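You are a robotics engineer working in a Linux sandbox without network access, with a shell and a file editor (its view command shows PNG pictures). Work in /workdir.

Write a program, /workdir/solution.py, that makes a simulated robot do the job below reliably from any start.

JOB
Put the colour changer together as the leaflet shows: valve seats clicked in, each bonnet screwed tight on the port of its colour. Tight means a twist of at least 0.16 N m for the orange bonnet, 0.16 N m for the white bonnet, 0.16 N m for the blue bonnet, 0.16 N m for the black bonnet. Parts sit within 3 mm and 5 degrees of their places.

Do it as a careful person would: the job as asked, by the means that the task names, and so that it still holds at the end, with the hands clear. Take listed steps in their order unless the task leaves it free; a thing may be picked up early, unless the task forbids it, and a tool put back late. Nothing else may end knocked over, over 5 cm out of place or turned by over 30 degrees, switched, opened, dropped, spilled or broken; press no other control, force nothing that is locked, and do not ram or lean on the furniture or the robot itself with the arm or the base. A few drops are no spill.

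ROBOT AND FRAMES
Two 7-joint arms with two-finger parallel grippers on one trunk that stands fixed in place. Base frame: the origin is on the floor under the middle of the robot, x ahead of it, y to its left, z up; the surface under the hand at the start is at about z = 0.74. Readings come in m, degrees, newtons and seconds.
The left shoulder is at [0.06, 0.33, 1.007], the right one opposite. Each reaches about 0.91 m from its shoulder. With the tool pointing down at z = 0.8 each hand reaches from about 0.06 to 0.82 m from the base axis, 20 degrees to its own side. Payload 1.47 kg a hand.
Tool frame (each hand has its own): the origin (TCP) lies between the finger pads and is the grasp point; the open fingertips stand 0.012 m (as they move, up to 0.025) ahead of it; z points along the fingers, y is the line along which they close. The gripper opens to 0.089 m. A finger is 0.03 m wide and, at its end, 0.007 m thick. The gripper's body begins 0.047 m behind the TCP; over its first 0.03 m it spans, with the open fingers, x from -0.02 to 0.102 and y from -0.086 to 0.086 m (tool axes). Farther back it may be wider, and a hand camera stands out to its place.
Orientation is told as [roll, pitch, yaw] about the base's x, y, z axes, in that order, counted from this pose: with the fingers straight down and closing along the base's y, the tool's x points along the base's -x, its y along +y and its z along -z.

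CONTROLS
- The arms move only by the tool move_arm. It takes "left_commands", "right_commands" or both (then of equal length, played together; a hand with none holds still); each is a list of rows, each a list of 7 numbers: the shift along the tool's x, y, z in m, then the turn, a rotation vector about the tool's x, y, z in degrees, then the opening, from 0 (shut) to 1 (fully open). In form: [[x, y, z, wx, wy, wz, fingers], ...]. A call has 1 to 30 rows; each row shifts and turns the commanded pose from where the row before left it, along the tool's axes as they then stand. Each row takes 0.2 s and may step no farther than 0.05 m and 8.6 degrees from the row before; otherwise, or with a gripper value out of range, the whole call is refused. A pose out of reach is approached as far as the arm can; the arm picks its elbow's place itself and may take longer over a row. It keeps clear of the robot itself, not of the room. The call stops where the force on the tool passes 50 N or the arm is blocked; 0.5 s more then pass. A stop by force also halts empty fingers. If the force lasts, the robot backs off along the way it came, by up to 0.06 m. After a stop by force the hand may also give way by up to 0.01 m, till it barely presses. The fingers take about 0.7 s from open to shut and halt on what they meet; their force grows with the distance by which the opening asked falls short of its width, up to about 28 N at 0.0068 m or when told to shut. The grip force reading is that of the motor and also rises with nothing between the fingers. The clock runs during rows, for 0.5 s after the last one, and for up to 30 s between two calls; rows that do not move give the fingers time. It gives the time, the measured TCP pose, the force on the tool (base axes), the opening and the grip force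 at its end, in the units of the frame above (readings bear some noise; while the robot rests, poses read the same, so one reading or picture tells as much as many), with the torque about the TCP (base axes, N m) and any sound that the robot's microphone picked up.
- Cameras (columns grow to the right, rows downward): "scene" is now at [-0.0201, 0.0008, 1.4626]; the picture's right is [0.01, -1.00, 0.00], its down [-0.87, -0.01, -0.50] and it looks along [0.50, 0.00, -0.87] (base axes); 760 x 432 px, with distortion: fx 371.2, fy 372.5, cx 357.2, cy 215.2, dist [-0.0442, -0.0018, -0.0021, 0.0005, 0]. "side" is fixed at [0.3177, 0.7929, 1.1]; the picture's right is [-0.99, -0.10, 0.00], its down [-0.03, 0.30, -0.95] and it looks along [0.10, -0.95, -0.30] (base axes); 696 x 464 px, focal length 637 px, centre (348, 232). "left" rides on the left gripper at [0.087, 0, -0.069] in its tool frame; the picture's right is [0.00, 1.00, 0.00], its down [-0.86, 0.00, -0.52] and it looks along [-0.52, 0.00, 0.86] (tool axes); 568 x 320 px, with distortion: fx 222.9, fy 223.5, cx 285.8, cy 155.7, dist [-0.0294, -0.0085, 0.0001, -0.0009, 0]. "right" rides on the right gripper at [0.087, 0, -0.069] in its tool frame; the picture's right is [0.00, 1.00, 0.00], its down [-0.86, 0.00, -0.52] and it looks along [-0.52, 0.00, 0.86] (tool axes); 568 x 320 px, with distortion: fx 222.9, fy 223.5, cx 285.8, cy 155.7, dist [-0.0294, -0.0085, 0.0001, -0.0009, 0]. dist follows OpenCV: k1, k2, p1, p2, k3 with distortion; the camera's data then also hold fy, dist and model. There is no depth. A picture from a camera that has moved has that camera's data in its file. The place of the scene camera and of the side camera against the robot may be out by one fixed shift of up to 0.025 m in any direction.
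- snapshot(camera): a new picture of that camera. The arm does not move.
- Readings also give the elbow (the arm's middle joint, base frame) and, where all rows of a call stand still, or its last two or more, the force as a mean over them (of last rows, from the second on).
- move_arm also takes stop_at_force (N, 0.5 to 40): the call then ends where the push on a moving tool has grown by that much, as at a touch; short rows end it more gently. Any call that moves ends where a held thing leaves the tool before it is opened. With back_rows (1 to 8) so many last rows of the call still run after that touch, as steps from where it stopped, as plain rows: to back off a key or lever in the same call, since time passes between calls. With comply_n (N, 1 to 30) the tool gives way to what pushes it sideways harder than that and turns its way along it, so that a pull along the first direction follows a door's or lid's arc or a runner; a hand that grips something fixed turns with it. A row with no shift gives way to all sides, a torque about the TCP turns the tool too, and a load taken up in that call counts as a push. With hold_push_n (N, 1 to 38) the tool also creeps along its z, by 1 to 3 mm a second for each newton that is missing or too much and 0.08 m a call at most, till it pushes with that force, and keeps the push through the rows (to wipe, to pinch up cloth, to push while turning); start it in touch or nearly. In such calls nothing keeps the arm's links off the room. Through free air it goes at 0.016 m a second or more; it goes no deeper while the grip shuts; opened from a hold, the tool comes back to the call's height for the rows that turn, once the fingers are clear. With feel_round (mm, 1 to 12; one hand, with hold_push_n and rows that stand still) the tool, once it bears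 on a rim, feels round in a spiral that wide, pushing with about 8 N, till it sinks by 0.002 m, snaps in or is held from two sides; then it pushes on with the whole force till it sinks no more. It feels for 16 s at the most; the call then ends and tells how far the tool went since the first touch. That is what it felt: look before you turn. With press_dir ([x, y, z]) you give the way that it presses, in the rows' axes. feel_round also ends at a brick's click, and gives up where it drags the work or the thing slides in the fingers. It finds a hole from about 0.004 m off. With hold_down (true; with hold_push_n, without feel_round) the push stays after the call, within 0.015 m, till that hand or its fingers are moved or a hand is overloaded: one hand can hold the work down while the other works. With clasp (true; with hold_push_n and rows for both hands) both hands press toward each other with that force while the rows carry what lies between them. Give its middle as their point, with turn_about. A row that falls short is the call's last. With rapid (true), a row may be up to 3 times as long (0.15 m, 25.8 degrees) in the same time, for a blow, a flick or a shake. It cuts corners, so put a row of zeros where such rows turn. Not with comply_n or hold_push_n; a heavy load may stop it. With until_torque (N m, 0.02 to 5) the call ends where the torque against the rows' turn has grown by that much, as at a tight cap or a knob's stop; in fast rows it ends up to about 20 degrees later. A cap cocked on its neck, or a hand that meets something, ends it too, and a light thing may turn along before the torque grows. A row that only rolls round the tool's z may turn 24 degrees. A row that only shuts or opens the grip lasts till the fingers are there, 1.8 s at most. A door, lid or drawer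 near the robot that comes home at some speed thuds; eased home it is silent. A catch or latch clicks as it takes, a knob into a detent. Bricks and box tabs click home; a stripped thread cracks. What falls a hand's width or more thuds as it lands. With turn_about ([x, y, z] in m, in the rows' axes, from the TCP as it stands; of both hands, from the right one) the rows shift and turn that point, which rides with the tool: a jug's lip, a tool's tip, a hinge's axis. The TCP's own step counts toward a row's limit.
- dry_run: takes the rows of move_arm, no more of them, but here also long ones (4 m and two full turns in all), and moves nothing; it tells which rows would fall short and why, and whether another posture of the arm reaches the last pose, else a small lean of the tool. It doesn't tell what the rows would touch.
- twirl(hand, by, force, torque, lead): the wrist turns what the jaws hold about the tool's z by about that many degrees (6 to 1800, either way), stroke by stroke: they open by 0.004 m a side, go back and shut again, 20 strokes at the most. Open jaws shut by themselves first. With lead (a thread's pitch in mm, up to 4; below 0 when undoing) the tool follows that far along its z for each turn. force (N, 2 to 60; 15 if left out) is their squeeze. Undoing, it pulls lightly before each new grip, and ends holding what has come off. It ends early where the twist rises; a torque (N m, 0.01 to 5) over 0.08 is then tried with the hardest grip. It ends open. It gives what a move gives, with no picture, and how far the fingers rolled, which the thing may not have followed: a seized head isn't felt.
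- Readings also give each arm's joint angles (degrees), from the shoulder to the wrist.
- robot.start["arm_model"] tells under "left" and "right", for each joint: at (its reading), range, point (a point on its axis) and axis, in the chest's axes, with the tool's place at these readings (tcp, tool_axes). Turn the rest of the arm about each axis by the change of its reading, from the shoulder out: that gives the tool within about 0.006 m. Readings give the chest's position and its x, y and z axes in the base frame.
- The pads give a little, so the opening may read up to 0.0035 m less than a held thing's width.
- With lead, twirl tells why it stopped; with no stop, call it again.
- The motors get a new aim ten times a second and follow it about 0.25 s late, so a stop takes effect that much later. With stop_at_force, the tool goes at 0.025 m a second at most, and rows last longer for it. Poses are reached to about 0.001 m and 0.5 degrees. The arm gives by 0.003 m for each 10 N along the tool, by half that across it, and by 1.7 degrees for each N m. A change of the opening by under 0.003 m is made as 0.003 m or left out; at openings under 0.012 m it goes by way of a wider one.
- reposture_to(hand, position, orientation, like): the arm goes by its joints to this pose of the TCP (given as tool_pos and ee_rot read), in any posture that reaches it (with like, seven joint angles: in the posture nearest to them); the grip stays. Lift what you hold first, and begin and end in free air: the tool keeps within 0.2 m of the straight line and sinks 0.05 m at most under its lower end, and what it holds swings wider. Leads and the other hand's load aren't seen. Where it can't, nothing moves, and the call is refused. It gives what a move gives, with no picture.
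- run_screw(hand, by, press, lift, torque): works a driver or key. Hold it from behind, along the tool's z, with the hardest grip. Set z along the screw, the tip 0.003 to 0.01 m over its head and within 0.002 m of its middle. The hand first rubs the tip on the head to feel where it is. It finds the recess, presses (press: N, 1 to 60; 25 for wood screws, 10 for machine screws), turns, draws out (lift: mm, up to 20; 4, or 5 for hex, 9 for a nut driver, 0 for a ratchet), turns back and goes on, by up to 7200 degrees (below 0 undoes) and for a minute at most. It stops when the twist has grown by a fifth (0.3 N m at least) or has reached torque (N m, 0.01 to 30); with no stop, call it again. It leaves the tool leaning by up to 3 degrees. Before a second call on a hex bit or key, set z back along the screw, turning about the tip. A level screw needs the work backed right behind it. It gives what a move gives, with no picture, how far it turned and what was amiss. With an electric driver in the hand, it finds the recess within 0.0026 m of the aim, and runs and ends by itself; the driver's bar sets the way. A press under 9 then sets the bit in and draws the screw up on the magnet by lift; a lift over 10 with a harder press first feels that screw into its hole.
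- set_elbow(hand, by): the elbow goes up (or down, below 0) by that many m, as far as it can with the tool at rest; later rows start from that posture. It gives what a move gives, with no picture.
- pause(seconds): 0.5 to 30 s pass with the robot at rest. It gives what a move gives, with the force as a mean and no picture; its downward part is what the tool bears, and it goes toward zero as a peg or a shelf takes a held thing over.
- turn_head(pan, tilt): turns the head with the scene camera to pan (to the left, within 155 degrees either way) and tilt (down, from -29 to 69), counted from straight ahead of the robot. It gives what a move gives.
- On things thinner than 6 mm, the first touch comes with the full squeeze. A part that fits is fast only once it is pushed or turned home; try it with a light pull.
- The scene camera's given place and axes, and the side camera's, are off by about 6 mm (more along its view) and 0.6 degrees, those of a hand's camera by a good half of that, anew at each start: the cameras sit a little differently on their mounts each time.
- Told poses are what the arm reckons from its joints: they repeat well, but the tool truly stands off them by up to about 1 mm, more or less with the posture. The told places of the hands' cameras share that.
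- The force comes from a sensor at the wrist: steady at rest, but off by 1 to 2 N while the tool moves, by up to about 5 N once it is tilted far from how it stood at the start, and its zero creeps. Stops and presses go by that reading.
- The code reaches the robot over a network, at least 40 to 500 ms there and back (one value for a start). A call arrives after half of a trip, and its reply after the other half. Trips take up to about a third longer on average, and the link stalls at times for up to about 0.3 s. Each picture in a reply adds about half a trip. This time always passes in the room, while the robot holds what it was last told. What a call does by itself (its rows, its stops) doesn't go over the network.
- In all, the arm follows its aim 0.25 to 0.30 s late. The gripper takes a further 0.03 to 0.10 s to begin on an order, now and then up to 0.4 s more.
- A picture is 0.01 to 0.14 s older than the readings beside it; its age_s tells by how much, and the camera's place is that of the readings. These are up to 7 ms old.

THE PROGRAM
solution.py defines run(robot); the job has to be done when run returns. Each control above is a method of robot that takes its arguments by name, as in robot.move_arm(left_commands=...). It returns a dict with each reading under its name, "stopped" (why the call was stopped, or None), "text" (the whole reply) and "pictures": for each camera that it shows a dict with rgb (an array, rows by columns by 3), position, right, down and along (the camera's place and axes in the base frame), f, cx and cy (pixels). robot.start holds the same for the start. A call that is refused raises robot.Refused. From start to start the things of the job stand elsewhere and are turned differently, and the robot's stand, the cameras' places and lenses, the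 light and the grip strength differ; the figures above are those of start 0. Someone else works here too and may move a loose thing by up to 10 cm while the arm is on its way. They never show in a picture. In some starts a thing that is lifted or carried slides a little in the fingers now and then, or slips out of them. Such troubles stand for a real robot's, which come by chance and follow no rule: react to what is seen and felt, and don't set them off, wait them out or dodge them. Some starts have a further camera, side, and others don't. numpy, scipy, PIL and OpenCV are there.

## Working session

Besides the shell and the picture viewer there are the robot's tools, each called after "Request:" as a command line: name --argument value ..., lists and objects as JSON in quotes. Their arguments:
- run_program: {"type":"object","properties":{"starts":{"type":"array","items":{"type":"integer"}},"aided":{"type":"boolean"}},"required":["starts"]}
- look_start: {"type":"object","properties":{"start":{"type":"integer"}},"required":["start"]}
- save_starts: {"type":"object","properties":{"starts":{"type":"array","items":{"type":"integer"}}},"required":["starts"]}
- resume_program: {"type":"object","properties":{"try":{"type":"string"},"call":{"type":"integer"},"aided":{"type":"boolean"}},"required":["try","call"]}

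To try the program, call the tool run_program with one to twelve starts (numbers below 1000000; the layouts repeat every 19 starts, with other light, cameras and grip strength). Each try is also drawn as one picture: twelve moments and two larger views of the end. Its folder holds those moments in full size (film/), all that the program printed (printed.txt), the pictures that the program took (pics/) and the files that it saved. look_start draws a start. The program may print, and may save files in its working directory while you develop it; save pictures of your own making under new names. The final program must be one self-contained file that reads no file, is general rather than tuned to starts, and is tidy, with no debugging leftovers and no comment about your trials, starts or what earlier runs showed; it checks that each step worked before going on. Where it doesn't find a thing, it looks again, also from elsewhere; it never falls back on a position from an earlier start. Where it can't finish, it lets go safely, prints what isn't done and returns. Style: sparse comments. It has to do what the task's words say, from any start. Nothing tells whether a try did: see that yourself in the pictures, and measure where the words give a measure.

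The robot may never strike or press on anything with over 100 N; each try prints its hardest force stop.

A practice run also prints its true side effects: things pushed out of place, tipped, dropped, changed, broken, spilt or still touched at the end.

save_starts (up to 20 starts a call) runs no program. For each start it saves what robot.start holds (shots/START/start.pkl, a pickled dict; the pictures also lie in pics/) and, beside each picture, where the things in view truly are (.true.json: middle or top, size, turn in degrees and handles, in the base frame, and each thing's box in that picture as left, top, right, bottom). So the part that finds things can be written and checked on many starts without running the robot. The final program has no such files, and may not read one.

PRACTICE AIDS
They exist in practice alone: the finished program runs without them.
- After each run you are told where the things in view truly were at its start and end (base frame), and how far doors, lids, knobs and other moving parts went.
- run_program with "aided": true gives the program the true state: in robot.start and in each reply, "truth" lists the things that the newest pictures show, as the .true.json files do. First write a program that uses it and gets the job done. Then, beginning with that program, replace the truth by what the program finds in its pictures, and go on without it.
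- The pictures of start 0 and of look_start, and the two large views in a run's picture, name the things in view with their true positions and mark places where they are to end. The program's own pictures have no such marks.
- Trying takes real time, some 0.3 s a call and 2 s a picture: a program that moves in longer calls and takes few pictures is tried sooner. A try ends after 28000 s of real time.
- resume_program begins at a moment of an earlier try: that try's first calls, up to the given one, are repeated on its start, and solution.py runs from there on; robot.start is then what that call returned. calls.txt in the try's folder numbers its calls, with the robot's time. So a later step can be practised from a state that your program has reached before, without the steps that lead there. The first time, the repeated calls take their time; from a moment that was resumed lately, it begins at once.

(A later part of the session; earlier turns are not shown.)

```bash
cd /workdir && grep -vE 'fell_in False|ELBOW|PIC|feel_top l|hold_=' runs/028_start61/log.txt | cut -c1-200 | head -130
```

```text
6 REPOSTURE right
10 detect <orange bonnet [677.3 342.5 757.5] t90 s0.81 err [29.3 -4.5  0.5] tilt 90/90> <valve spring [ 486.6 -119.7  760. ] t0 s0.78 err [22.6 -6.7 -0. ] tilt 0/0> <black bonnet [555.5  87.6 757.5] t
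10 survey bon0.81 spr0.78 bon0.75 spr0.74 bon0.71 spr0.66 bon0.56 nee0.50 nee0.31 nee0.30 sea0.42 sea0.42 sea0.45 [664.8  53.5 788. ]
10 detect <paint strainer [478.9 354.  766. ] t0 s0.37 err [25.9 -5.   0. ] tilt 0/0>
10 survey bon0.81 spr0.78 bon0.75 spr0.74 bon0.71 spr0.66 bon0.56 nee0.50 nee0.31 nee0.30 sea0.42 sea0.42 sea0.45 str0.37 [664.8  53.5 788. ]
50   touch l stop_=3 [560.6 274.9 764.3] F [0.3 0.2 0.4] tz 0.0 w 0.0  16 :  
51 gauge left 0.2
57 REPOSTURE left
64 examine <paint strainer [452.6 359.2 765.4] t0 s0.41 err [-0.4  0.2 -0.6] tilt 0/0>
68 prepare <move left sl0 L0 op34 port1 short0 c0.6 roll 216>212 put[637.3 152.7 829. ] <valve seat [485.   25.7 751.7] t0 s0.42 err [-1.  -0.3 -0.3] tilt 0/0>>
75   pick l stop_=5 [485.   25.4 781.6] F [-0.3 -0.1  0.2] tz 0.0 w 0.0337  
77 TESTDROP
80 EXC enter Setback('the valve seat slipped out of the left hand')
80 EXC advance Setback('the valve seat slipped out of the left hand')
85 detect <valve seat [452.3  25.7 752. ] t180 s0.46 err [-0.7 -0.3 -0. ] tilt 180/180> <valve seat [462.2 -49.8 761.3] t90 s0.33 err [  9.2 -75.8   9.3] tilt 90/180> <valve seat [715.7 219.1 752. ] t
97 examine <valve seat [452.   25.7 750.9] t180 s0.33 err [-1.  -0.3 -1.1] tilt 180/180>
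110 examine <valve seat [578.  391.7 751.1] t0 s0.50 err [-0.  -0.3 -0.9] tilt 0/0>
110 prepare <move left sl0 L0 op34 port1 short0 c0.6 roll 98>92 put[637.3 152.7 829. ] <valve seat [578.  391.7 751.1] t0 s0.45 err [-0.  -0.3 -0.9] tilt 0/0>>
117   pick l stop_=5 [577.8 391.9 780.2] F [ 0.4 -0.3  0.3] tz 0.0 w 0.0337  
121 check_grip <valve seat [560.5 152.8 765.1] t0 s0.00 err [-0.5  0.8 -1.9] tilt 0/1>
128   feel_way_in l stop_=4 [637.4 152.8 829.5] F [-0.1 -0.1  0.9] tz 0.0 w 0.0216  20 :  
128 enter -0.0001
138   touch l stop_=3 [637.8 153.1 837.6] F [ 0.3 -0.1  1. ] tz 0.0 w 0.0  15 :  
149 feel_top 0.0001
149 advance DONE valve seat orange
153 prepare <move left sl0 L0 op34 port1 short0 c0.6 roll 97>98 put[637.2  90.7 829. ] <valve seat [ 397.3 -108.6  751.7] t0 s0.42 err [-1.7 -0.6 -0.3] tilt 0/0>>
160   pick l stop_=5 [ 396.8 -109.1  780.8] F [ 0.2 -0.4  0.2] tz 0.01 w 0.0341  
163 TESTDROP
167 EXC enter Setback('the valve seat slipped out of the left hand')
167 EXC advance Setback('the valve seat slipped out of the left hand')
171 detect <valve seat [401.  -47.8 751.7] t0 s0.34 err [-2.  -0.8  1.7] tilt 0/79>
181 examine <valve seat [402.4 -47.1 749.9] t79 s0.40 err [-0.6 -0.1 -0.1] tilt 79/79>
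194 examine <valve seat [402.3 -47.1 749.6] t79 s0.37 err [-0.7 -0.1 -0.4] tilt 79/79>
194 prepare <move left sl70 L0 op34 port1 short7 c3.9 roll 332>264 put[627.4  73.7 813.6] <valve seat [402.3 -47.1 749.6] t79 s0.34 err [-0.7 -0.1 -0.4] tilt 79/79>>
208   pick l stop_=5 [402.4 -43.7 770.3] F [0.4 0.  0.3] tz 0.01 w 0.0341  
214 check_grip <valve seat [562.2  90.9 810.2] t0 s0.00 err [ 0.2 -0.1 -0.8] tilt 0/1>
222   feel_way_in l stop_=4 [627.1  74.  822.7] F [-0.3 -0.1  1.7] tz -0.13 w 0.0211  10 :  
240 check_grip <valve seat [633.8  87.1 842.8] t1 s0.00 err [-0.2  0.1 -1.2] tilt 1/1>
246   feel_way_in l stop_=4 [627.3  74.1 822.7] F [-0.5 -0.2  1.6] tz -0.19 w 0.0211  12 :  
265 check_grip <valve seat [626.9  76.8 843.1] t1 s0.00 err [-0.1  0.8 -1.9] tilt 1/1>
270   feel_way_in l stop_=4 [626.5  74.1 822.8] F [-0.6 -0.2  1.4] tz -0.2 w 0.0211  11 :  
289 EXC enter Setback('the valve seat does not go into the white port')
289 EXC advance Setback('the valve seat does not go into the white port')
300   set_down l stop_=3 [402.1 -44.2 770. ] F [ 0.4 -0.2  0.1] tz 0.01 w 0.0211  16 :  
315 examine <valve seat [402.3 -47.4 749.5] t79 s0.36 err [-0.7 -0.4 -0.5] tilt 79/79>
315 prepare <move left sl70 L0 op34 port1 short7 c3.8 roll 333>264 put[627.4  73.7 813.6] <valve seat [402.3 -47.4 749.5] t79 s0.00 err [-0.7 -0.4 -0.5] tilt 79/79>>
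328   pick l stop_=5 [401.3 -44.3 770.5] F [ 0.4 -0.4  0.1] tz 0.01 w 0.0337  
334 check_grip <valve seat [562.9  88.8 810.6] t0 s0.00 err [-0.1 -0.2 -0.4] tilt 0/1>
340   feel_way_in l stop_=4 [628.7  73.9 822.7] F [-0.6 -0.1  1.3] tz -0.16 w 0.0211  11 :  
358 check_grip <valve seat [627.7  76.2 843.7] t1 s0.00 err [-0.3  0.2 -0.3] tilt 1/0>
364   feel_way_in l stop_=4 [627.4  74.  823. ] F [-0.7 -0.3  1.5] tz -0.18 w 0.0211  11 :  
381 check_grip <valve seat [632.2  84.9 848.5] t1 s0.00 err [ 0.2 -0.1 -0.5] tilt 1/0>
386   feel_way_in l stop_=4 [627.6  73.9 822.8] F [-0.2 -0.3  1.3] tz -0.15 w 0.0211  11 :  
404 EXC enter Setback('the valve seat does not go into the white port')
404 EXC advance Setback('the valve seat does not go into the white port')
414   set_down l stop_=3 [402.5 -45.5 770.3] F [ 0.  -0.7  0.4] tz 0.02 w 0.0211  14 :  
429 examine <valve seat [402.7 -48.9 749.5] t79 s0.35 err [-1.3  0.1 -0.5] tilt 79/79>
429 prepare <move left sl70 L0 op34 port1 short7 c3.7 roll 334>264 put[627.4  73.7 813.6] <valve seat [402.7 -48.9 749.5] t79 s0.00 err [-1.3  0.1 -0.5] tilt 79/79>>
443   pick l stop_=5 [401.3 -46.5 770.3] F [0.3 0.1 0. ] tz 0.0 w 0.0341  
445 TESTDROP
450 EXC enter Setback('the valve seat slipped out of the left hand')
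450 EXC advance Setback('the valve seat slipped out of the left hand')
458 detect <valve seat [513.2  52.7 751.9] t0 s0.32 err [ 2.2 -1.3  0.9] tilt 0/90> <valve seat [669.3 -53.3 760.4] t90 s0.24 err [ 158.3 -107.3    9.4] tilt 90/90> <valve seat [617.1 -50.7 799.3] t90
467 examine <valve seat [510.6  53.9 750. ] t90 s0.31 err [-0.4 -0.1 -1. ] tilt 90/90>
482 examine <valve seat [510.9  54.1 750.1] t90 s0.37 err [-0.1  0.1 -0.9] tilt 90/90>
482 prepare <move left sl-90 L0 op34 port0 short2 c3.4 roll 88>213 put[541.3  22.2 772. ] <valve seat [510.9  54.1 750.1] t90 s0.32 err [-0.1  0.1 -0.9] tilt 90/90>>
494   pick l stop_=5 [507.9  50.4 769.7] F [ 0.1 -0.5  0.5] tz 0.01 w 0.0341  
496 check_grip <valve seat [510.5  55.4 764.5] t90 s0.00 err [ 0.5  1.4 -0.5] tilt 90/90>
505   set_down l stop_=3 [541.2  22.3 773.1] F [-0.3 -0.3  0.1] tz 0.0 w 0.0211  
507 advance 
518 examine <valve seat [537.8  23.9 749.4] t79 s0.36 err [-1.2 -0.1 -0.6] tilt 79/79>
518 prepare <move left sl70 L0 op34 port1 short0 c2.3 roll 33>111 put[637.2 110.3 818.6] <valve seat [537.8  23.9 749.4] t79 s0.00 err [-1.2 -0.1 -0.6] tilt 79/79>>
528   pick l stop_=5 [523.6  23.1 772.4] F [ 0.1 -0.2  0.4] tz 0.01 w 0.0343  
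537 check_grip <valve seat [562.   90.8 808.3] t0 s0.00 err [ 0.  -1.2  0.3] tilt 0/1>
544   feel_way_in l stop_=4 [637.4 110.2 822.9] F [ 0.6 -0.3  0.2] tz -0.04 w 0.0211  19 :  
544 enter 0.0034
557   touch l stop_=3 [638.   90.9 837.8] F [ 0.  -0.1  0.6] tz 0.0 w 0.0  15 :  
570 feel_top -0.0002
570 advance DONE valve seat white
582 examine <valve seat [451.9  25.4 751.2] t180 s0.29 err [-1.1 -0.6 -0.8] tilt 180/180>
596 examine <blue bonnet [420.5  18.1 756.8] t90 s0.47 err [-0.5  0.1 -1.2] tilt 90/90>
596 prepare <move left sl0 L0 op31 port0 short2 c2.3 roll 232>227 put[544.   24.2 769.1] <valve seat [451.9  25.4 751.2] t180 s0.46 err [-1.1 -0.6 -0.8] tilt 180/180>>
607   pick l stop_=5 [460.5  27.8 766.7] F [-0.7 -0.7  0.3] tz 0.02 w 0.0304  
618   set_down l stop_=3 [544.1  24.  769.6] F [-0.4 -0.2 -0.2] tz 0.01 w 0.0216  
621 advance 
630 examine <valve seat [537.   22.3 750.8] t180 s0.32 err [-1.  -0.7 -1.2] tilt 180/180>
640 examine <black bonnet [528.1  97.1 757. ] t90 s0.48 err [ 0.1  0.1 -0. ] tilt 90/90>
640 prepare <move left sl-45 L0 op46 port0 short0 c0.7 roll 231>279 put[527.6 118.6 794.7] <black bonnet [528.1  97.1 757. ] t90 s0.75 err [ 0.1  0.1 -0. ] tilt 90/90>>
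650   pick l stop_=5 [505.   87.9 770.1] F [0.3 0.  0.1] tz -0.02 w 0.0464  
654 check_grip <black bonnet [528.4  95.8 771.3] t90 s0.00 err [-0.6 -0.2 -0.7] tilt 90/90>
664   set_down l stop_=3 [527.8 119.2 795.6] F [-0.4 -0.2  0.5] tz 0.04 w 0.0343  10 :  
667 advance 
679 examine <valve seat [537.1  22.1 751.3] t180 s0.33 err [-0.9 -0.9 -0.7] tilt 180/180>
679 prepare <move left sl0 L0 op30 port0 short2 c0.1 roll 123>141 put[560.3 274.2 769.1] <valve seat [537.1  22.1 751.3] t180 s0.00 err [-0.9 -0.9 -0.7] tilt 180/180>>
690   pick l stop_=5 [537.7  22.5 765.9] F [ 0.4 -0.4  0.3] tz 0.01 w 0.0299  
706   set_down l stop_=3 [560.3 275.1 769.1] F [-0.2 -0.5 -0.1] tz 0.01 w 0.0229  
708 advance 
717 examine <valve seat [560.5 275.2 751.1] t180 s0.37 err [-0.5 -0.8 -0.9] tilt 180/180>
717 prepare <move left sl0 L0 op31 port0 short2 c0.1 roll 291>289 put[512.3 298.2 769.1] <valve seat [560.5 275.2 751.1] t180 s0.00 err [-0.5 -0.8 -0.9] tilt 180/180>>
726   pick l stop_=5 [559.8 275.1 766.6] F [-0.5 -0.3  0.1] tz 0.02 w 0.0312  
734   set_down l stop_=3 [513.3 297.8 769.3] F [-0.6 -0.4  0.3] tz 0.01 w 0.0211  
737 advance 
746 examine <valve seat [509.6 298.5 751.2] t180 s0.34 err [-0.4 -0.5 -0.8] tilt 180/180>
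746 prepare <move left sl0 L0 op31 port0 short2 c0.1 roll 109>111 put[560.3 274.2 769.1] <valve seat [509.6 298.5 751.2] t180 s0.00 err [-0.4 -0.5 -0.8] tilt 180/180>>
753   pick l stop_=5 [509.4 298.4 766.4] F [-0.3 -0.4  0. ] tz 0.01 w 0.0308  
761   set_down l stop_=3 [560.3 274.3 769. ] F [ 0.1 -0.3  0.1] tz 0.02 w 0.0211  
764 advance 
774 examine <valve seat [560.5 275.3 751.5] t180 s0.32 err [-0.5 -0.7 -0.5] tilt 180/180>
774 prepare <move left sl0 L0 op31 port0 short2 c0.2 roll 261>259 put[512.3 298.2 769.1] <valve seat [560.5 275.3 751.5] t180 s0.00 err [-0.5 -0.7 -0.5] tilt 180/180>>
782   pick l stop_=5 [560.6 275.4 767.7] F [ 0.  -0.3  0.4] tz 0.01 w 0.0308  
790   set_down l stop_=3 [512.5 298.3 769.5] F [-0.4 -0.4  0.2] tz 0.01 w 0.0229  
793 advance 
802 examine <valve seat [512.3 297.9 751.5] t180 s0.32 err [-0.7 -1.1 -0.5] tilt 180/180>
802 prepare <move left sl0 L0 op31 port0 short2 c0.1 roll 49>51 put[560.3 274.2 769.1] <valve seat [512.3 297.9 751.5] t180 s0.00 err [-0.7 -1.1 -0.5] tilt 180/180>>
810   pick l stop_=5 [512.4 297.4 767.2] F [ 0.1 -0.4  0.1] tz 0.01 w 0.0317  
816   set_down l stop_=3 [560.7 274.3 769.9] F [-0.3 -0.3  0.1] tz 0.01 w 0.0229  
818 advance 
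828 examine <valve seat [561.5 275.6 751.1] t180 s0.35 >
828 prepare <move left sl0 L0 op30 port0 short2 c0.0 roll 276>274 put[512.3 298.2 769.1] <valve seat [561.5 275.6 751.1] t180 s0.00 >>
835   pick l stop_=5 [561.2 275.2 765.5] F [ 0.1 -0.5  0.2] tz 0.01 w 0.0304  
842   set_down l stop_=3 [512.4 297.3 769.3] F [ 0.1 -0.7  0.2] tz 0.01 w 0.0229  
845 advance 
854 examine <valve seat [511.5 297.4 750.7] t180 s0.34 >
854 EXC prepare Setback('there is no way to take the valve seat')
854 EXC advance Setback('there is no way to take the valve seat')
866 examine <valve seat [511.5 297.  751.1] t180 s0.32 >
866 prepare <move left sl0 L0 op30 port0 short2 c0.0 roll 214>216 put[560.3 274.2 769.1] <valve seat [511.5 297.  751.1] t180 s0.00 >>
874   pick l stop_=5 [512.  296.9 767.5] F [-0.4 -0.2  0.3] tz 0.02 w 0.0297  
882   set_down l stop_=3 [560.1 274.5 769.4] F [-0.1 -0.2  0.4] tz 0.02 w 0.0229  
884 advance 
```

```bash
cd /workdir; ls; wc -l src/*.py
```

```text
build.sh
cal.pkl
cam.py
col1.py
common.py
dev.py
ed.py
full.py
h.py
kin.py
lg.sh
lib0.py
logw.py
mfind.py
mk.sh
mont.py
pics
pl.sh
probe.py
probe2.py
runs
shots
sm.sh
sol_019.py
solution.py
src
start0
t1.py
t10.py
t11.py
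t12.py
t13.py
t14.py
t15.py
t16.py
t17.py
t18.py
t19.py
t2.py
t20.py
t21.py
t22.py
t23.py
t24.py
t3.py
t4.py
t5.py
t6.py
t7.py
t8.py
t9.py
test1.py
tr.py
unused.py
v
worlds.pkl
   135 src/10_base.py
   409 src/20_vision.py
   137 src/30_scene.py
   259 src/40_arm.py
   294 src/50_world.py
   308 src/60_plan.py
   203 src/70_job.py
   455 src/80_steps.py
  2200 total
```

```bash
cd /workdir; cat src/10_base.py src/60_plan.py
```

```text
"""Assembles the colour changer: seats, needles, springs, strainer, bonnets."""
import collections
import copy
import functools
import itertools
import re
from dataclasses import dataclass, replace

import cv2
import numpy as np
from scipy.spatial.transform import Rotation

MM = 0.001
UP = np.array([0.0, 0.0, 1.0])
TABLE = 0.74
BLOCK_TOP = TABLE + 48 * MM
NECK_TOP = TABLE + 60 * MM
STAND_TOP = TABLE + 10 * MM
PORTS = {"orange": 93 * MM, "white": 31 * MM, "blue": -31 * MM, "black": -93 * MM}
LEAFLET_LEAN = np.radians(28)

ANY, HOLE, WHITE, BLACK, STEEL, ORANGE, BLUE, YELLOW, BENCH, SHADED_WHITE, COILS = range(11)
PAINT = {"orange": ORANGE, "white": WHITE, "blue": BLUE, "black": BLACK}


@dataclass(frozen=True, eq=False)
class Kind:
    """A part that is round about its axis. Lengths in mm from its middle, upward as fitted."""
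    name: str
    tubes: tuple        # (bottom, top, radius, bore radius, colour)
    colour: int
    girth: float        # the radius that the fingers meet
    hold: tuple         # (bottom, top) of the stretch that the pads take
    bite: float         # how far the fingertips reach down that stretch
    home: float         # height of its middle over the table when fitted
    lying: tuple        # (height of its middle, slope of its axis in degrees) at rest
    count: int = 1

    @property
    def radius(self):
        return self.girth * MM

    @property
    def half(self):
        return max(t[1] for t in self.tubes) * MM


SEAT = Kind("valve seat",
            ((0, 12, 11.5, 2.3, WHITE), (-5.5, 0, 8.8, 2.3, WHITE), (-7.4, -5.5, 8.8, 2.3, BLACK),
             (-12, -7.4, 8.8, 2.3, WHITE)),
            WHITE, 11.5, (0, 12), 8, 60, ((11.5, 0), (10, 11)), 3)
NEEDLE = Kind("piston needle",
              ((-20, 2, 1.6, 0, STEEL), (2, 5.7, 11.3, 0, YELLOW), (5.7, 7.4, 11.3, 0, BLACK),
               (7.4, 11, 11.3, 0, YELLOW), (11, 20, 3.4, 0, STEEL)),
              YELLOW, 11.5, (2, 11), 7.5, 70, ((11.3, -2), (9.5, 25), (16, -45)), 3)
SPRING = Kind("valve spring", ((-10, 10, 6.7, 0, COILS),), COILS, 7.5, (-10, 10), 9, 91.5, ((7.5, 0),), 3)
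STRAINER = Kind("paint strainer",
                ((-26, -14.2, 8.6, 0, YELLOW), (-14.2, 20, 8.5, 0, STEEL), (20, 26, 8.6, 0, YELLOW)),
                YELLOW, 8.8, (-26, 26), 14, 74, ((8.8, 0),))
BONNETS = {name: Kind(name + " bonnet",
                      ((-29.5, 8, 17, 14, paint), (8, 25, 17.6, 14, paint), (25, 26, 17.5, 0, HOLE),
                       (25.01, 29.5, 17.6, 0, paint)),
                      paint, 17.5, (8, 29.5), 18, 77.5, ((17.5, 0),))
           for name, paint in PAINT.items()}
KINDS = (*BONNETS.values(), STRAINER, NEEDLE, SEAT, SPRING)


@dataclass(eq=False)
class Part:
    kind: Kind
    centre: np.ndarray
    axis: np.ndarray
    score: float = 0.0
    sunk_to: float = 0.0    # the height below which it is hidden in a post or a port
    doubtful: bool = False  # the way it rests has yet to be seen from close by
    bumped: tuple = ()      # tool poses in which the hand met something on its way to it

    @property
    def tilt(self):
        return np.degrees(np.arccos(np.clip(self.axis[2], -1, 1)))

    @property
    def merit(self):
        """Its score, less an allowance for resting in an unusual way."""
        if self.kind in BONNETS.values() or self.tilt < 5:
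            return self.score + 0.12 * (self.sunk_to > 0)
        return self.score - (0.06 if self.tilt < 110 else 0.12)

    def at(self, height_mm):
        return self.centre + self.axis * height_mm * MM


def unit(v):
    return v / (np.linalg.norm(v, axis=-1, keepdims=True) + 1e-12)


def ramp(x, zero, one):
    return np.clip((x - zero) / (one - zero), 0, 1)


def heading(degrees, slope=0.0):
    a, b = np.radians(degrees), np.radians(slope)
    return np.array([np.cos(a) * np.cos(b), np.sin(a) * np.cos(b), np.sin(b)])


def spin(vector):
    return cv2.Rodrigues(np.asarray(vector, float))[0]


def frame(z, toward_x):
    """Axes as columns, with this z and with x as near as can be to toward_x."""
    x = toward_x - z * (toward_x @ z)
    if x @ x < 1e-10:
        x = np.cross(z, [0.3, 0.8, 0.52])
    x = unit(x)
    return np.column_stack([x, np.cross(z, x), z])


def angle_between(a, b):
    return np.degrees(np.arccos(np.clip((np.trace(a.T @ b) - 1) / 2, -1, 1)))


def solve(residuals, spread, start=None, rounds=4):
    """Robust least squares on pixel residuals; spread is each unknown's prior width about zero."""
    spread = np.asarray(spread, float)
    x = np.zeros(len(spread)) if start is None else start / spread
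    step = np.minimum(1e-4 / spread, 1)
    for _ in range(rounds):
        r, w = residuals(x * spread)
        J = np.array([(residuals((x + h * e) * spread)[0] - r) / h
                      for h, e in zip(step, np.eye(len(x)))]).T
        scale = max(0.4, 1.5 * np.median(np.abs(r[w > 0.1]))) if (w > 0.1).any() else 1
        w = w / (1 + (r / scale) ** 2) ** 2
        x = x - np.linalg.solve(J.T @ (J * w[:, None]) + np.eye(len(x)), J.T @ (w * r) + x)
    return x * spread


# ---------------------------------------------------------------- grips and plans

@dataclass(eq=False)
class Grip:
    """Where a held part sits in the tool's frame."""
    kind: Kind
    centre: np.ndarray
    axis: np.ndarray
    width: float
    slant: float        # degrees between the part's axis and the way back along the fingers
    cost: float = 0.0
    rough: bool = False  # the part will turn as the fingers shut

    @property
    def lengthwise(self):
        return abs(self.axis[1]) > 0.9

    def part(self, pose):
        return Part(self.kind, pose.world(self.centre), pose.axes @ self.axis)

    def pose(self, part, closing):
        """The tool's pose on a part, with the fingers closing as nearly as can be along a way."""
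        if self.lengthwise:
            axes = frame(part.axis, UP) @ frame(self.axis, -UP).T
        else:
            axes = frame(part.axis, closing) @ frame(self.axis, heading(90)).T
        return Pose(part.centre - axes @ self.centre, axes)

    def poses(self, part):
        """All poses on a part in which the fingers point downward or level."""
        if part.kind is SPRING and part.axis[2] < -0.5:
            part = Part(SPRING, part.centre, -part.axis)
        if abs(part.axis[2]) > 0.9:
            ways = [] if self.lengthwise else [heading(a) for a in range(0, 360, 15)]
        else:
            ways = [np.cross(UP, part.axis) * s for s in ((1,) if self.lengthwise else (1, -1))]
        parts = [part] + [Part(SPRING, part.centre, -part.axis)] * (part.kind is SPRING and len(ways) == 2)
        poses = [self.pose(p, way) for p in parts for way in ways]
        return [pose for pose in poses if pose.axes[2, 2] < -0.25 + 0.3 * (part.tilt < 10)]


@functools.lru_cache(maxsize=None)
def grips(kind):
    width, (low, high) = 2 * kind.radius, kind.hold
    tip, radius = fingertip(width), kind.radius / MM
    found = [Grip(kind, np.array([0, 0, tip + (high - kind.bite) * MM]), -UP, width, 0)]
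    for slant in (20, 35, 45, -45, 55, -55, -70, 70, 80, 90, -90, 110, -110, 135, -135, 160, -160):
        axis = heading(0, slant - 90)
        side = heading(0, slant) * np.sign(slant)
        corners = np.array([[x, 0, tip / MM] for x in (-15, 15)])
        for beyond, lowest in itertools.product({radius - 2.5, min(radius - 2.5, 6), min(radius - 2.5, 10)},
                                                np.arange(high - 8, -kind.half / MM - 14, -4)):
            centre = side * ((corners @ side).max() - beyond) + axis * ((corners @ axis).min() - lowest)
            line = centre + np.outer(np.arange(low + 0.25, high, 0.5), axis)
            contact = 0.5 * ((np.abs(line[:, 0]) < 14) & (line[:, 2] < tip / MM - 1.5)
                             & (line[:, 2] > tip / MM - 32)).sum()
            if contact >= 6.5:
                found.append(Grip(kind, centre * MM, axis, width, slant,
                                  0.3 + 0.1 * (min(18, high - low) - min(contact, 18)) + 0.05 * (radius - beyond)))
    length = 2 * kind.half
    for side, shift in itertools.product((1, -1), (0, 0.009, -0.009)):
        found.append(Grip(kind, np.array([shift, 0, fingertip(length) - min(kind.radius - 2.5 * MM, 7 * MM)]),
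                          heading(90) * side, length, 90, 2 + 50 * abs(shift)))
    return found


@dataclass
class Move:
    """A part's way from where it rests to a port or to another place on the bench."""
    part: Part
    arm: Arm
    grip: Grip
    opening: float
    take: Pose
    put: Pose
    short: float        # how far over its final place the part is let go
    into_port: bool
    cost: float


MOUTHS = {SEAT: 60, NEEDLE: 72, SPRING: 90, STRAINER: 60}
LEAST_DEPTH = {SEAT: 5, NEEDLE: 12, SPRING: 6, STRAINER: 8}


def entry_height(kind):
    """How far over its home a part's lower end meets what it goes into or over."""
    return (MOUTHS.get(kind, 60) - kind.home) * MM + kind.half


def release_height(kind):
    """How far over its home a part is deep enough in to be let go."""
    return entry_height(kind) - LEAST_DEPTH.get(kind, 5) * MM


class Planner:
    def __init__(self, world, arms):
        self.world, self.arms = world, arms

    def room(self, pose, opening, skip=None, lifts=(0, 0.012, 0.03, 0.06)):
        """The hand's least distance from things on its way down to a pose; below 0 where it can't go."""
        if skip and any(np.linalg.norm(pose.place - p.place) < 0.01
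                        and np.abs(np.diag(pose.axes.T @ p.axes)).min() > 0.96 for p in skip.bumped):
            return -1.0
        points = pose.world(hand_points(round(opening, 3)))
        over = points[:, 2] - TABLE - np.where(np.linalg.norm(points - pose.place, axis=1) > 0.045, 6 * MM, 1.5 * MM)
        if over.min() < 0:
            return over.min()
        return self.world.room(np.concatenate([points + UP * lift for lift in lifts]), skip).min() - 1 * MM

    def strain(self, arm, pose, lift=0.07):
        """How awkward a pose is for an arm; None where it can't take it and rise from it."""
        if arm.distance(pose.place - 0.25 * pose.axes[:, 2]) > 0.74 or arm.has_failed_at(pose):
            return None
        low, high = arm.posture(pose), arm.posture(pose.raised(lift), 6)
        if low is None or high is None:
            return None
        pivots = arm.forward(low)[1]
        forearm = np.concatenate([np.linspace(pivots[3], pivots[4], 6), pivots[5:]])
        if self.world.room(forearm).min() < 0.06:
            return None
        near_limit = np.minimum(low - arm.limits[:, 0], arm.limits[:, 1] - low)
        return float(ramp(near_limit, 35, 10).sum() + 2 * ramp(low[3], 65, 30) + ramp(np.abs(low[5]), 30, 5)
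                     + 3 * ramp(arm.off_other_arm(forearm), 0.26, 0.16))

    def takes(self, part, slants):
        """The clear ways to take a part, the roomiest first."""
        found = []
        for grip in grips(part.kind):
            for pose in grip.poses(part) if slants(grip) else ():
                for gap in (5.5 * MM, 3 * MM):
                    room = self.room(pose, grip.width + 2 * gap, part)
                    if room > 0:
                        cost = grip.cost + 2 * ramp(room, 12 * MM, 0) + 1.5 * (gap < 4 * MM)
                        found.append((cost, grip, grip.width + 2 * gap, pose))
                    if room > 3 * MM or room < -4 * MM:
                        break
        return sorted(found, key=lambda f: f[0])

    def port_poses(self, grip, port, skip):
        """The clear poses that bring a held part home or well into its port, with their costs."""
        kind, found = grip.kind, []
        home = self.world.home(kind, port)
        for pose in grip.poses(home):
            for short in np.linspace(0, release_height(kind), 3 if kind in MOUTHS else 1):
                room = self.room(pose.raised(short), grip.width + 6 * MM, skip, (0, 0.02, 0.05))
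                if room > 0:
                    found.append((ramp(room, 8 * MM, 0) + 150 * short, pose.raised(short), short))
                    break
        return found

    def spots(self, part, port, arms, count=7):
        """Free places on the bench that these arms reach, the handiest first."""
        cells = self.world.bare_cells
        room = self.world.room(cells + UP * 0.006, part)
        cost = (3 * np.linalg.norm(cells - part.centre, axis=1) + 2 * ramp(room, 0.07, 0.025)
                + 2 * np.linalg.norm(cells - self.world.manifold.port(port), axis=1)
                + 2 * ramp(self.world.on_bench(cells), 0.11, 0.04)
                + 2 * ramp(self.world.leaflet_distance(cells), 0.15, 0.05))
        usable = room > part.kind.radius + 0.008
        for arm in arms:
            reach = np.linalg.norm((cells - arm.pivots[0])[:, :2], axis=1)
            usable &= (reach > 0.27) & (reach < 0.66)
            cost += 2 * ramp(reach, 0.58, 0.68)
        chosen = []
        for cell in cells[usable][np.argsort(cost[usable])]:
            if all(np.linalg.norm(cell - other) > 0.05 for other in chosen):
                chosen.append(cell)
                if len(chosen) == count:
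                    break
        return chosen

    def fitters(self, kind, port):
        """The arms that can work on a port from above."""
        home = self.world.home(kind, port)
        return [arm for arm in self.arms if any(
            self.strain(arm, pose, 0.05) is not None for pose in grips(kind)[0].poses(home)[::6])]

    def best_move(self, part, takes, puts_for, into_port, tries=40):
        """Pairs a way to take a part with a way to put it; puts_for gives (cost, pose, short) for a grip."""
        best, puts_for = None, functools.lru_cache(maxsize=None)(puts_for)
        strains = {}
        for cost, grip, opening, take in takes:
            if best and (cost > best.cost or tries <= 0):
                break
            for arm in self.arms if puts_for(grip) else ():
                strain = self.strain(arm, take) if arm.can_look_at(part.centre) else None
                if strain is None:
                    continue
                tries -= 1
                first = (cost + strain + 0.4 * (arm.mount_error is None) + 0.8 * (arm.pose.place[2] > 1.0)
                         + 0.002 * abs(arm.roll(take) - arm.roll(arm.pose)))
                puts = [(extra + 0.005 * abs(arm.roll(put) - arm.roll(take)), put, short)
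                        for extra, put, short in puts_for(grip)]
                for extra, put, short in sorted(puts, key=lambda p: p[0]):
                    if best and first + extra > best.cost:
                        break
                    if (arm, id(put)) not in strains:
                        strains[arm, id(put)] = self.strain(arm, put, 0.05)
                    if strains[arm, id(put)] is not None:
                        total = first + extra + strains[arm, id(put)]
                        if not best or total < best.cost:
                            best = Move(part, arm, grip, opening, take, put, short, into_port, total)
        return best

    def into_port(self, part, port):
        def allowed(grip):
            if part.kind in MOUTHS:
                return not grip.lengthwise and -50 < grip.slant <= 90 and (grip.slant == 0) == (part.tilt < 25)
            return grip.slant == 0
        return self.best_move(part, self.takes(part, allowed), lambda g: self.port_poses(g, port, part), True)

    def bench_poses(self, grip, rest, skip, drop):
        """The clear poses that set a held part down as rest, from up to drop above it."""
        found = []
        if self.world.room(part_points(rest), skip).min() > 8 * MM:
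            for pose in grip.poses(rest):
                lowest = pose.world(hand_points(round(grip.width, 3)))[:, 2].min()
                over = max(0.0, TABLE + 7 * MM - lowest) * (drop > 0)
                room = self.room(pose.raised(over), grip.width + 8 * MM, skip, (0, 0.03)) if over <= drop else -1
                if room > 3 * MM:
                    found.append((2 * ramp(room, 20 * MM, 0) + 100 * over, pose.raised(over), over))
        return found

    def stand_up(self, part, port):
        if part.kind is NEEDLE or part.tilt > 125:
            return None
        takes = self.takes(part, lambda g: not g.lengthwise and (
            g.slant == 0 if part.tilt < 25 else 30 < abs(g.slant) <= 70))
        for spot in self.spots(part, port, self.fitters(part.kind, port)[:1] if takes else ()) if takes else ():
            rest = Part(part.kind, spot + UP * part.kind.half, UP)
            if np.linalg.norm(rest.centre - part.centre) > 0.04 or part.tilt > 25:
                move = self.best_move(part, takes, lambda g: self.bench_poses(g, rest, part, 0), False, 12)
                if move:
                    return move
        return None

    def lay_down(self, part, port):
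        """Lays a part where the next move can be made from."""
        takes = self.takes(part, lambda g: abs(g.slant) >= 45)[:60]
        loose = self.world.loose
        height, slope = part.kind.lying[0]
        for spot in self.spots(part, port, self.fitters(part.kind, port)[:1], 4) if takes else ():
            for direction in (180, 135, 225, 90, 270, 0):
                rest = Part(part.kind, spot + UP * height * MM, heading(direction, slope))
                move = self.best_move(part, takes, lambda g: self.bench_poses(g, rest, part, 0.025), False, 12)
                if move:
                    self.world.loose = [p for p in loose if p is not part] + [rest]
                    onward = self.into_port(rest, port) or self.stand_up(rest, port)
                    self.world.loose = loose
                    if onward:
                        return move
        return None

    def make_room(self, part, port):
        """Moves the nearest neighbour of a part that can't be taken."""
        for other in sorted(self.world.loose, key=lambda p: np.linalg.norm(p.centre - part.centre))[1:4]:
            if np.linalg.norm(other.centre - part.centre) < 0.08 and not other.sunk_to:
                move = self.stand_up(other, port) or self.lay_down(other, port)
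                if move:
                    return move
        return None

    def rough_takes(self, part, gap):
        """Clear ways to take a part however it lies between the fingers."""
        found, kind = [], part.kind
        middle = part.at(np.clip(0, kind.hold[0] + 4, kind.hold[1] - 4))
        leans = [0 * UP] + [heading(a) * lean for lean in (0.3, 0.6) for a in range(0, 360, 45)]
        for lean, yaw in itertools.product(leans, range(0, 360, 15)):
            axes = pointing_down(yaw, lean)
            across = abs(part.axis @ axes[:, 1])
            width = 2 * np.abs((part_points(part) - middle) @ axes[:, 1]).max()
            opening = min(width + 2 * gap, FULL_OPENING)
            for depth, shift in itertools.product((0.5, -0.4) if across > 0.95 else (0.5,), (0, 8, -8, 12, -12)):
                centre = np.array([shift * MM, 0, fingertip(width) - depth * kind.radius])
                pose = Pose(middle - axes @ centre, axes)
                room = self.room(pose, opening, part)
                if room > 0:
                    cost = (2 * ramp(room, 12 * MM, 0) + np.linalg.norm(lean) + 0.08 * abs(shift) + 2 * (depth < 0)
                            + 6 * across * (1 - across))
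                    grip = Grip(kind, (part.centre - pose.place) @ axes, part.axis @ axes, width, 0, cost, True)
                    found.append((cost, grip, opening, pose))
                    break
        return sorted(found, key=lambda f: f[0])

    def fetch(self, part, port, gap=4 * MM):
        """Brings a part out of a tight place into the open."""
        takes = self.rough_takes(part, gap)
        taken_at = {grip: pose for _, grip, _, pose in takes}
        height = part.centre[2] - part_points(part)[:, 2].min()

        def puts(grip, spot):
            poses = (Pose(spot + UP * height - axes @ grip.centre, axes)
                     for axes in (spin(UP * np.radians(turn)) @ taken_at[grip].axes for turn in range(0, 360, 45)))
            return [(0, pose.raised(2 * MM), 2 * MM) for pose in poses
                    if self.room(pose.raised(2 * MM), grip.width + 8 * MM, part, (0, 0.03)) > 3 * MM]

        for spot in self.spots(part, port, self.fitters(part.kind, port)[:1]) if takes else ():
            move = self.best_move(part, takes, functools.partial(puts, spot=spot), False, 12)
            if move and np.linalg.norm(spot - part.centre) > 0.04:
                return move
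        return None

    def plan(self, part, port):
        if part.kind is SPRING and part.centre[2] > BLOCK_TOP:
            return self.fetch(part, port, 6 * MM)
        return self.into_port(part, port) or self.stand_up(part, port) or self.lay_down(part, port)
```

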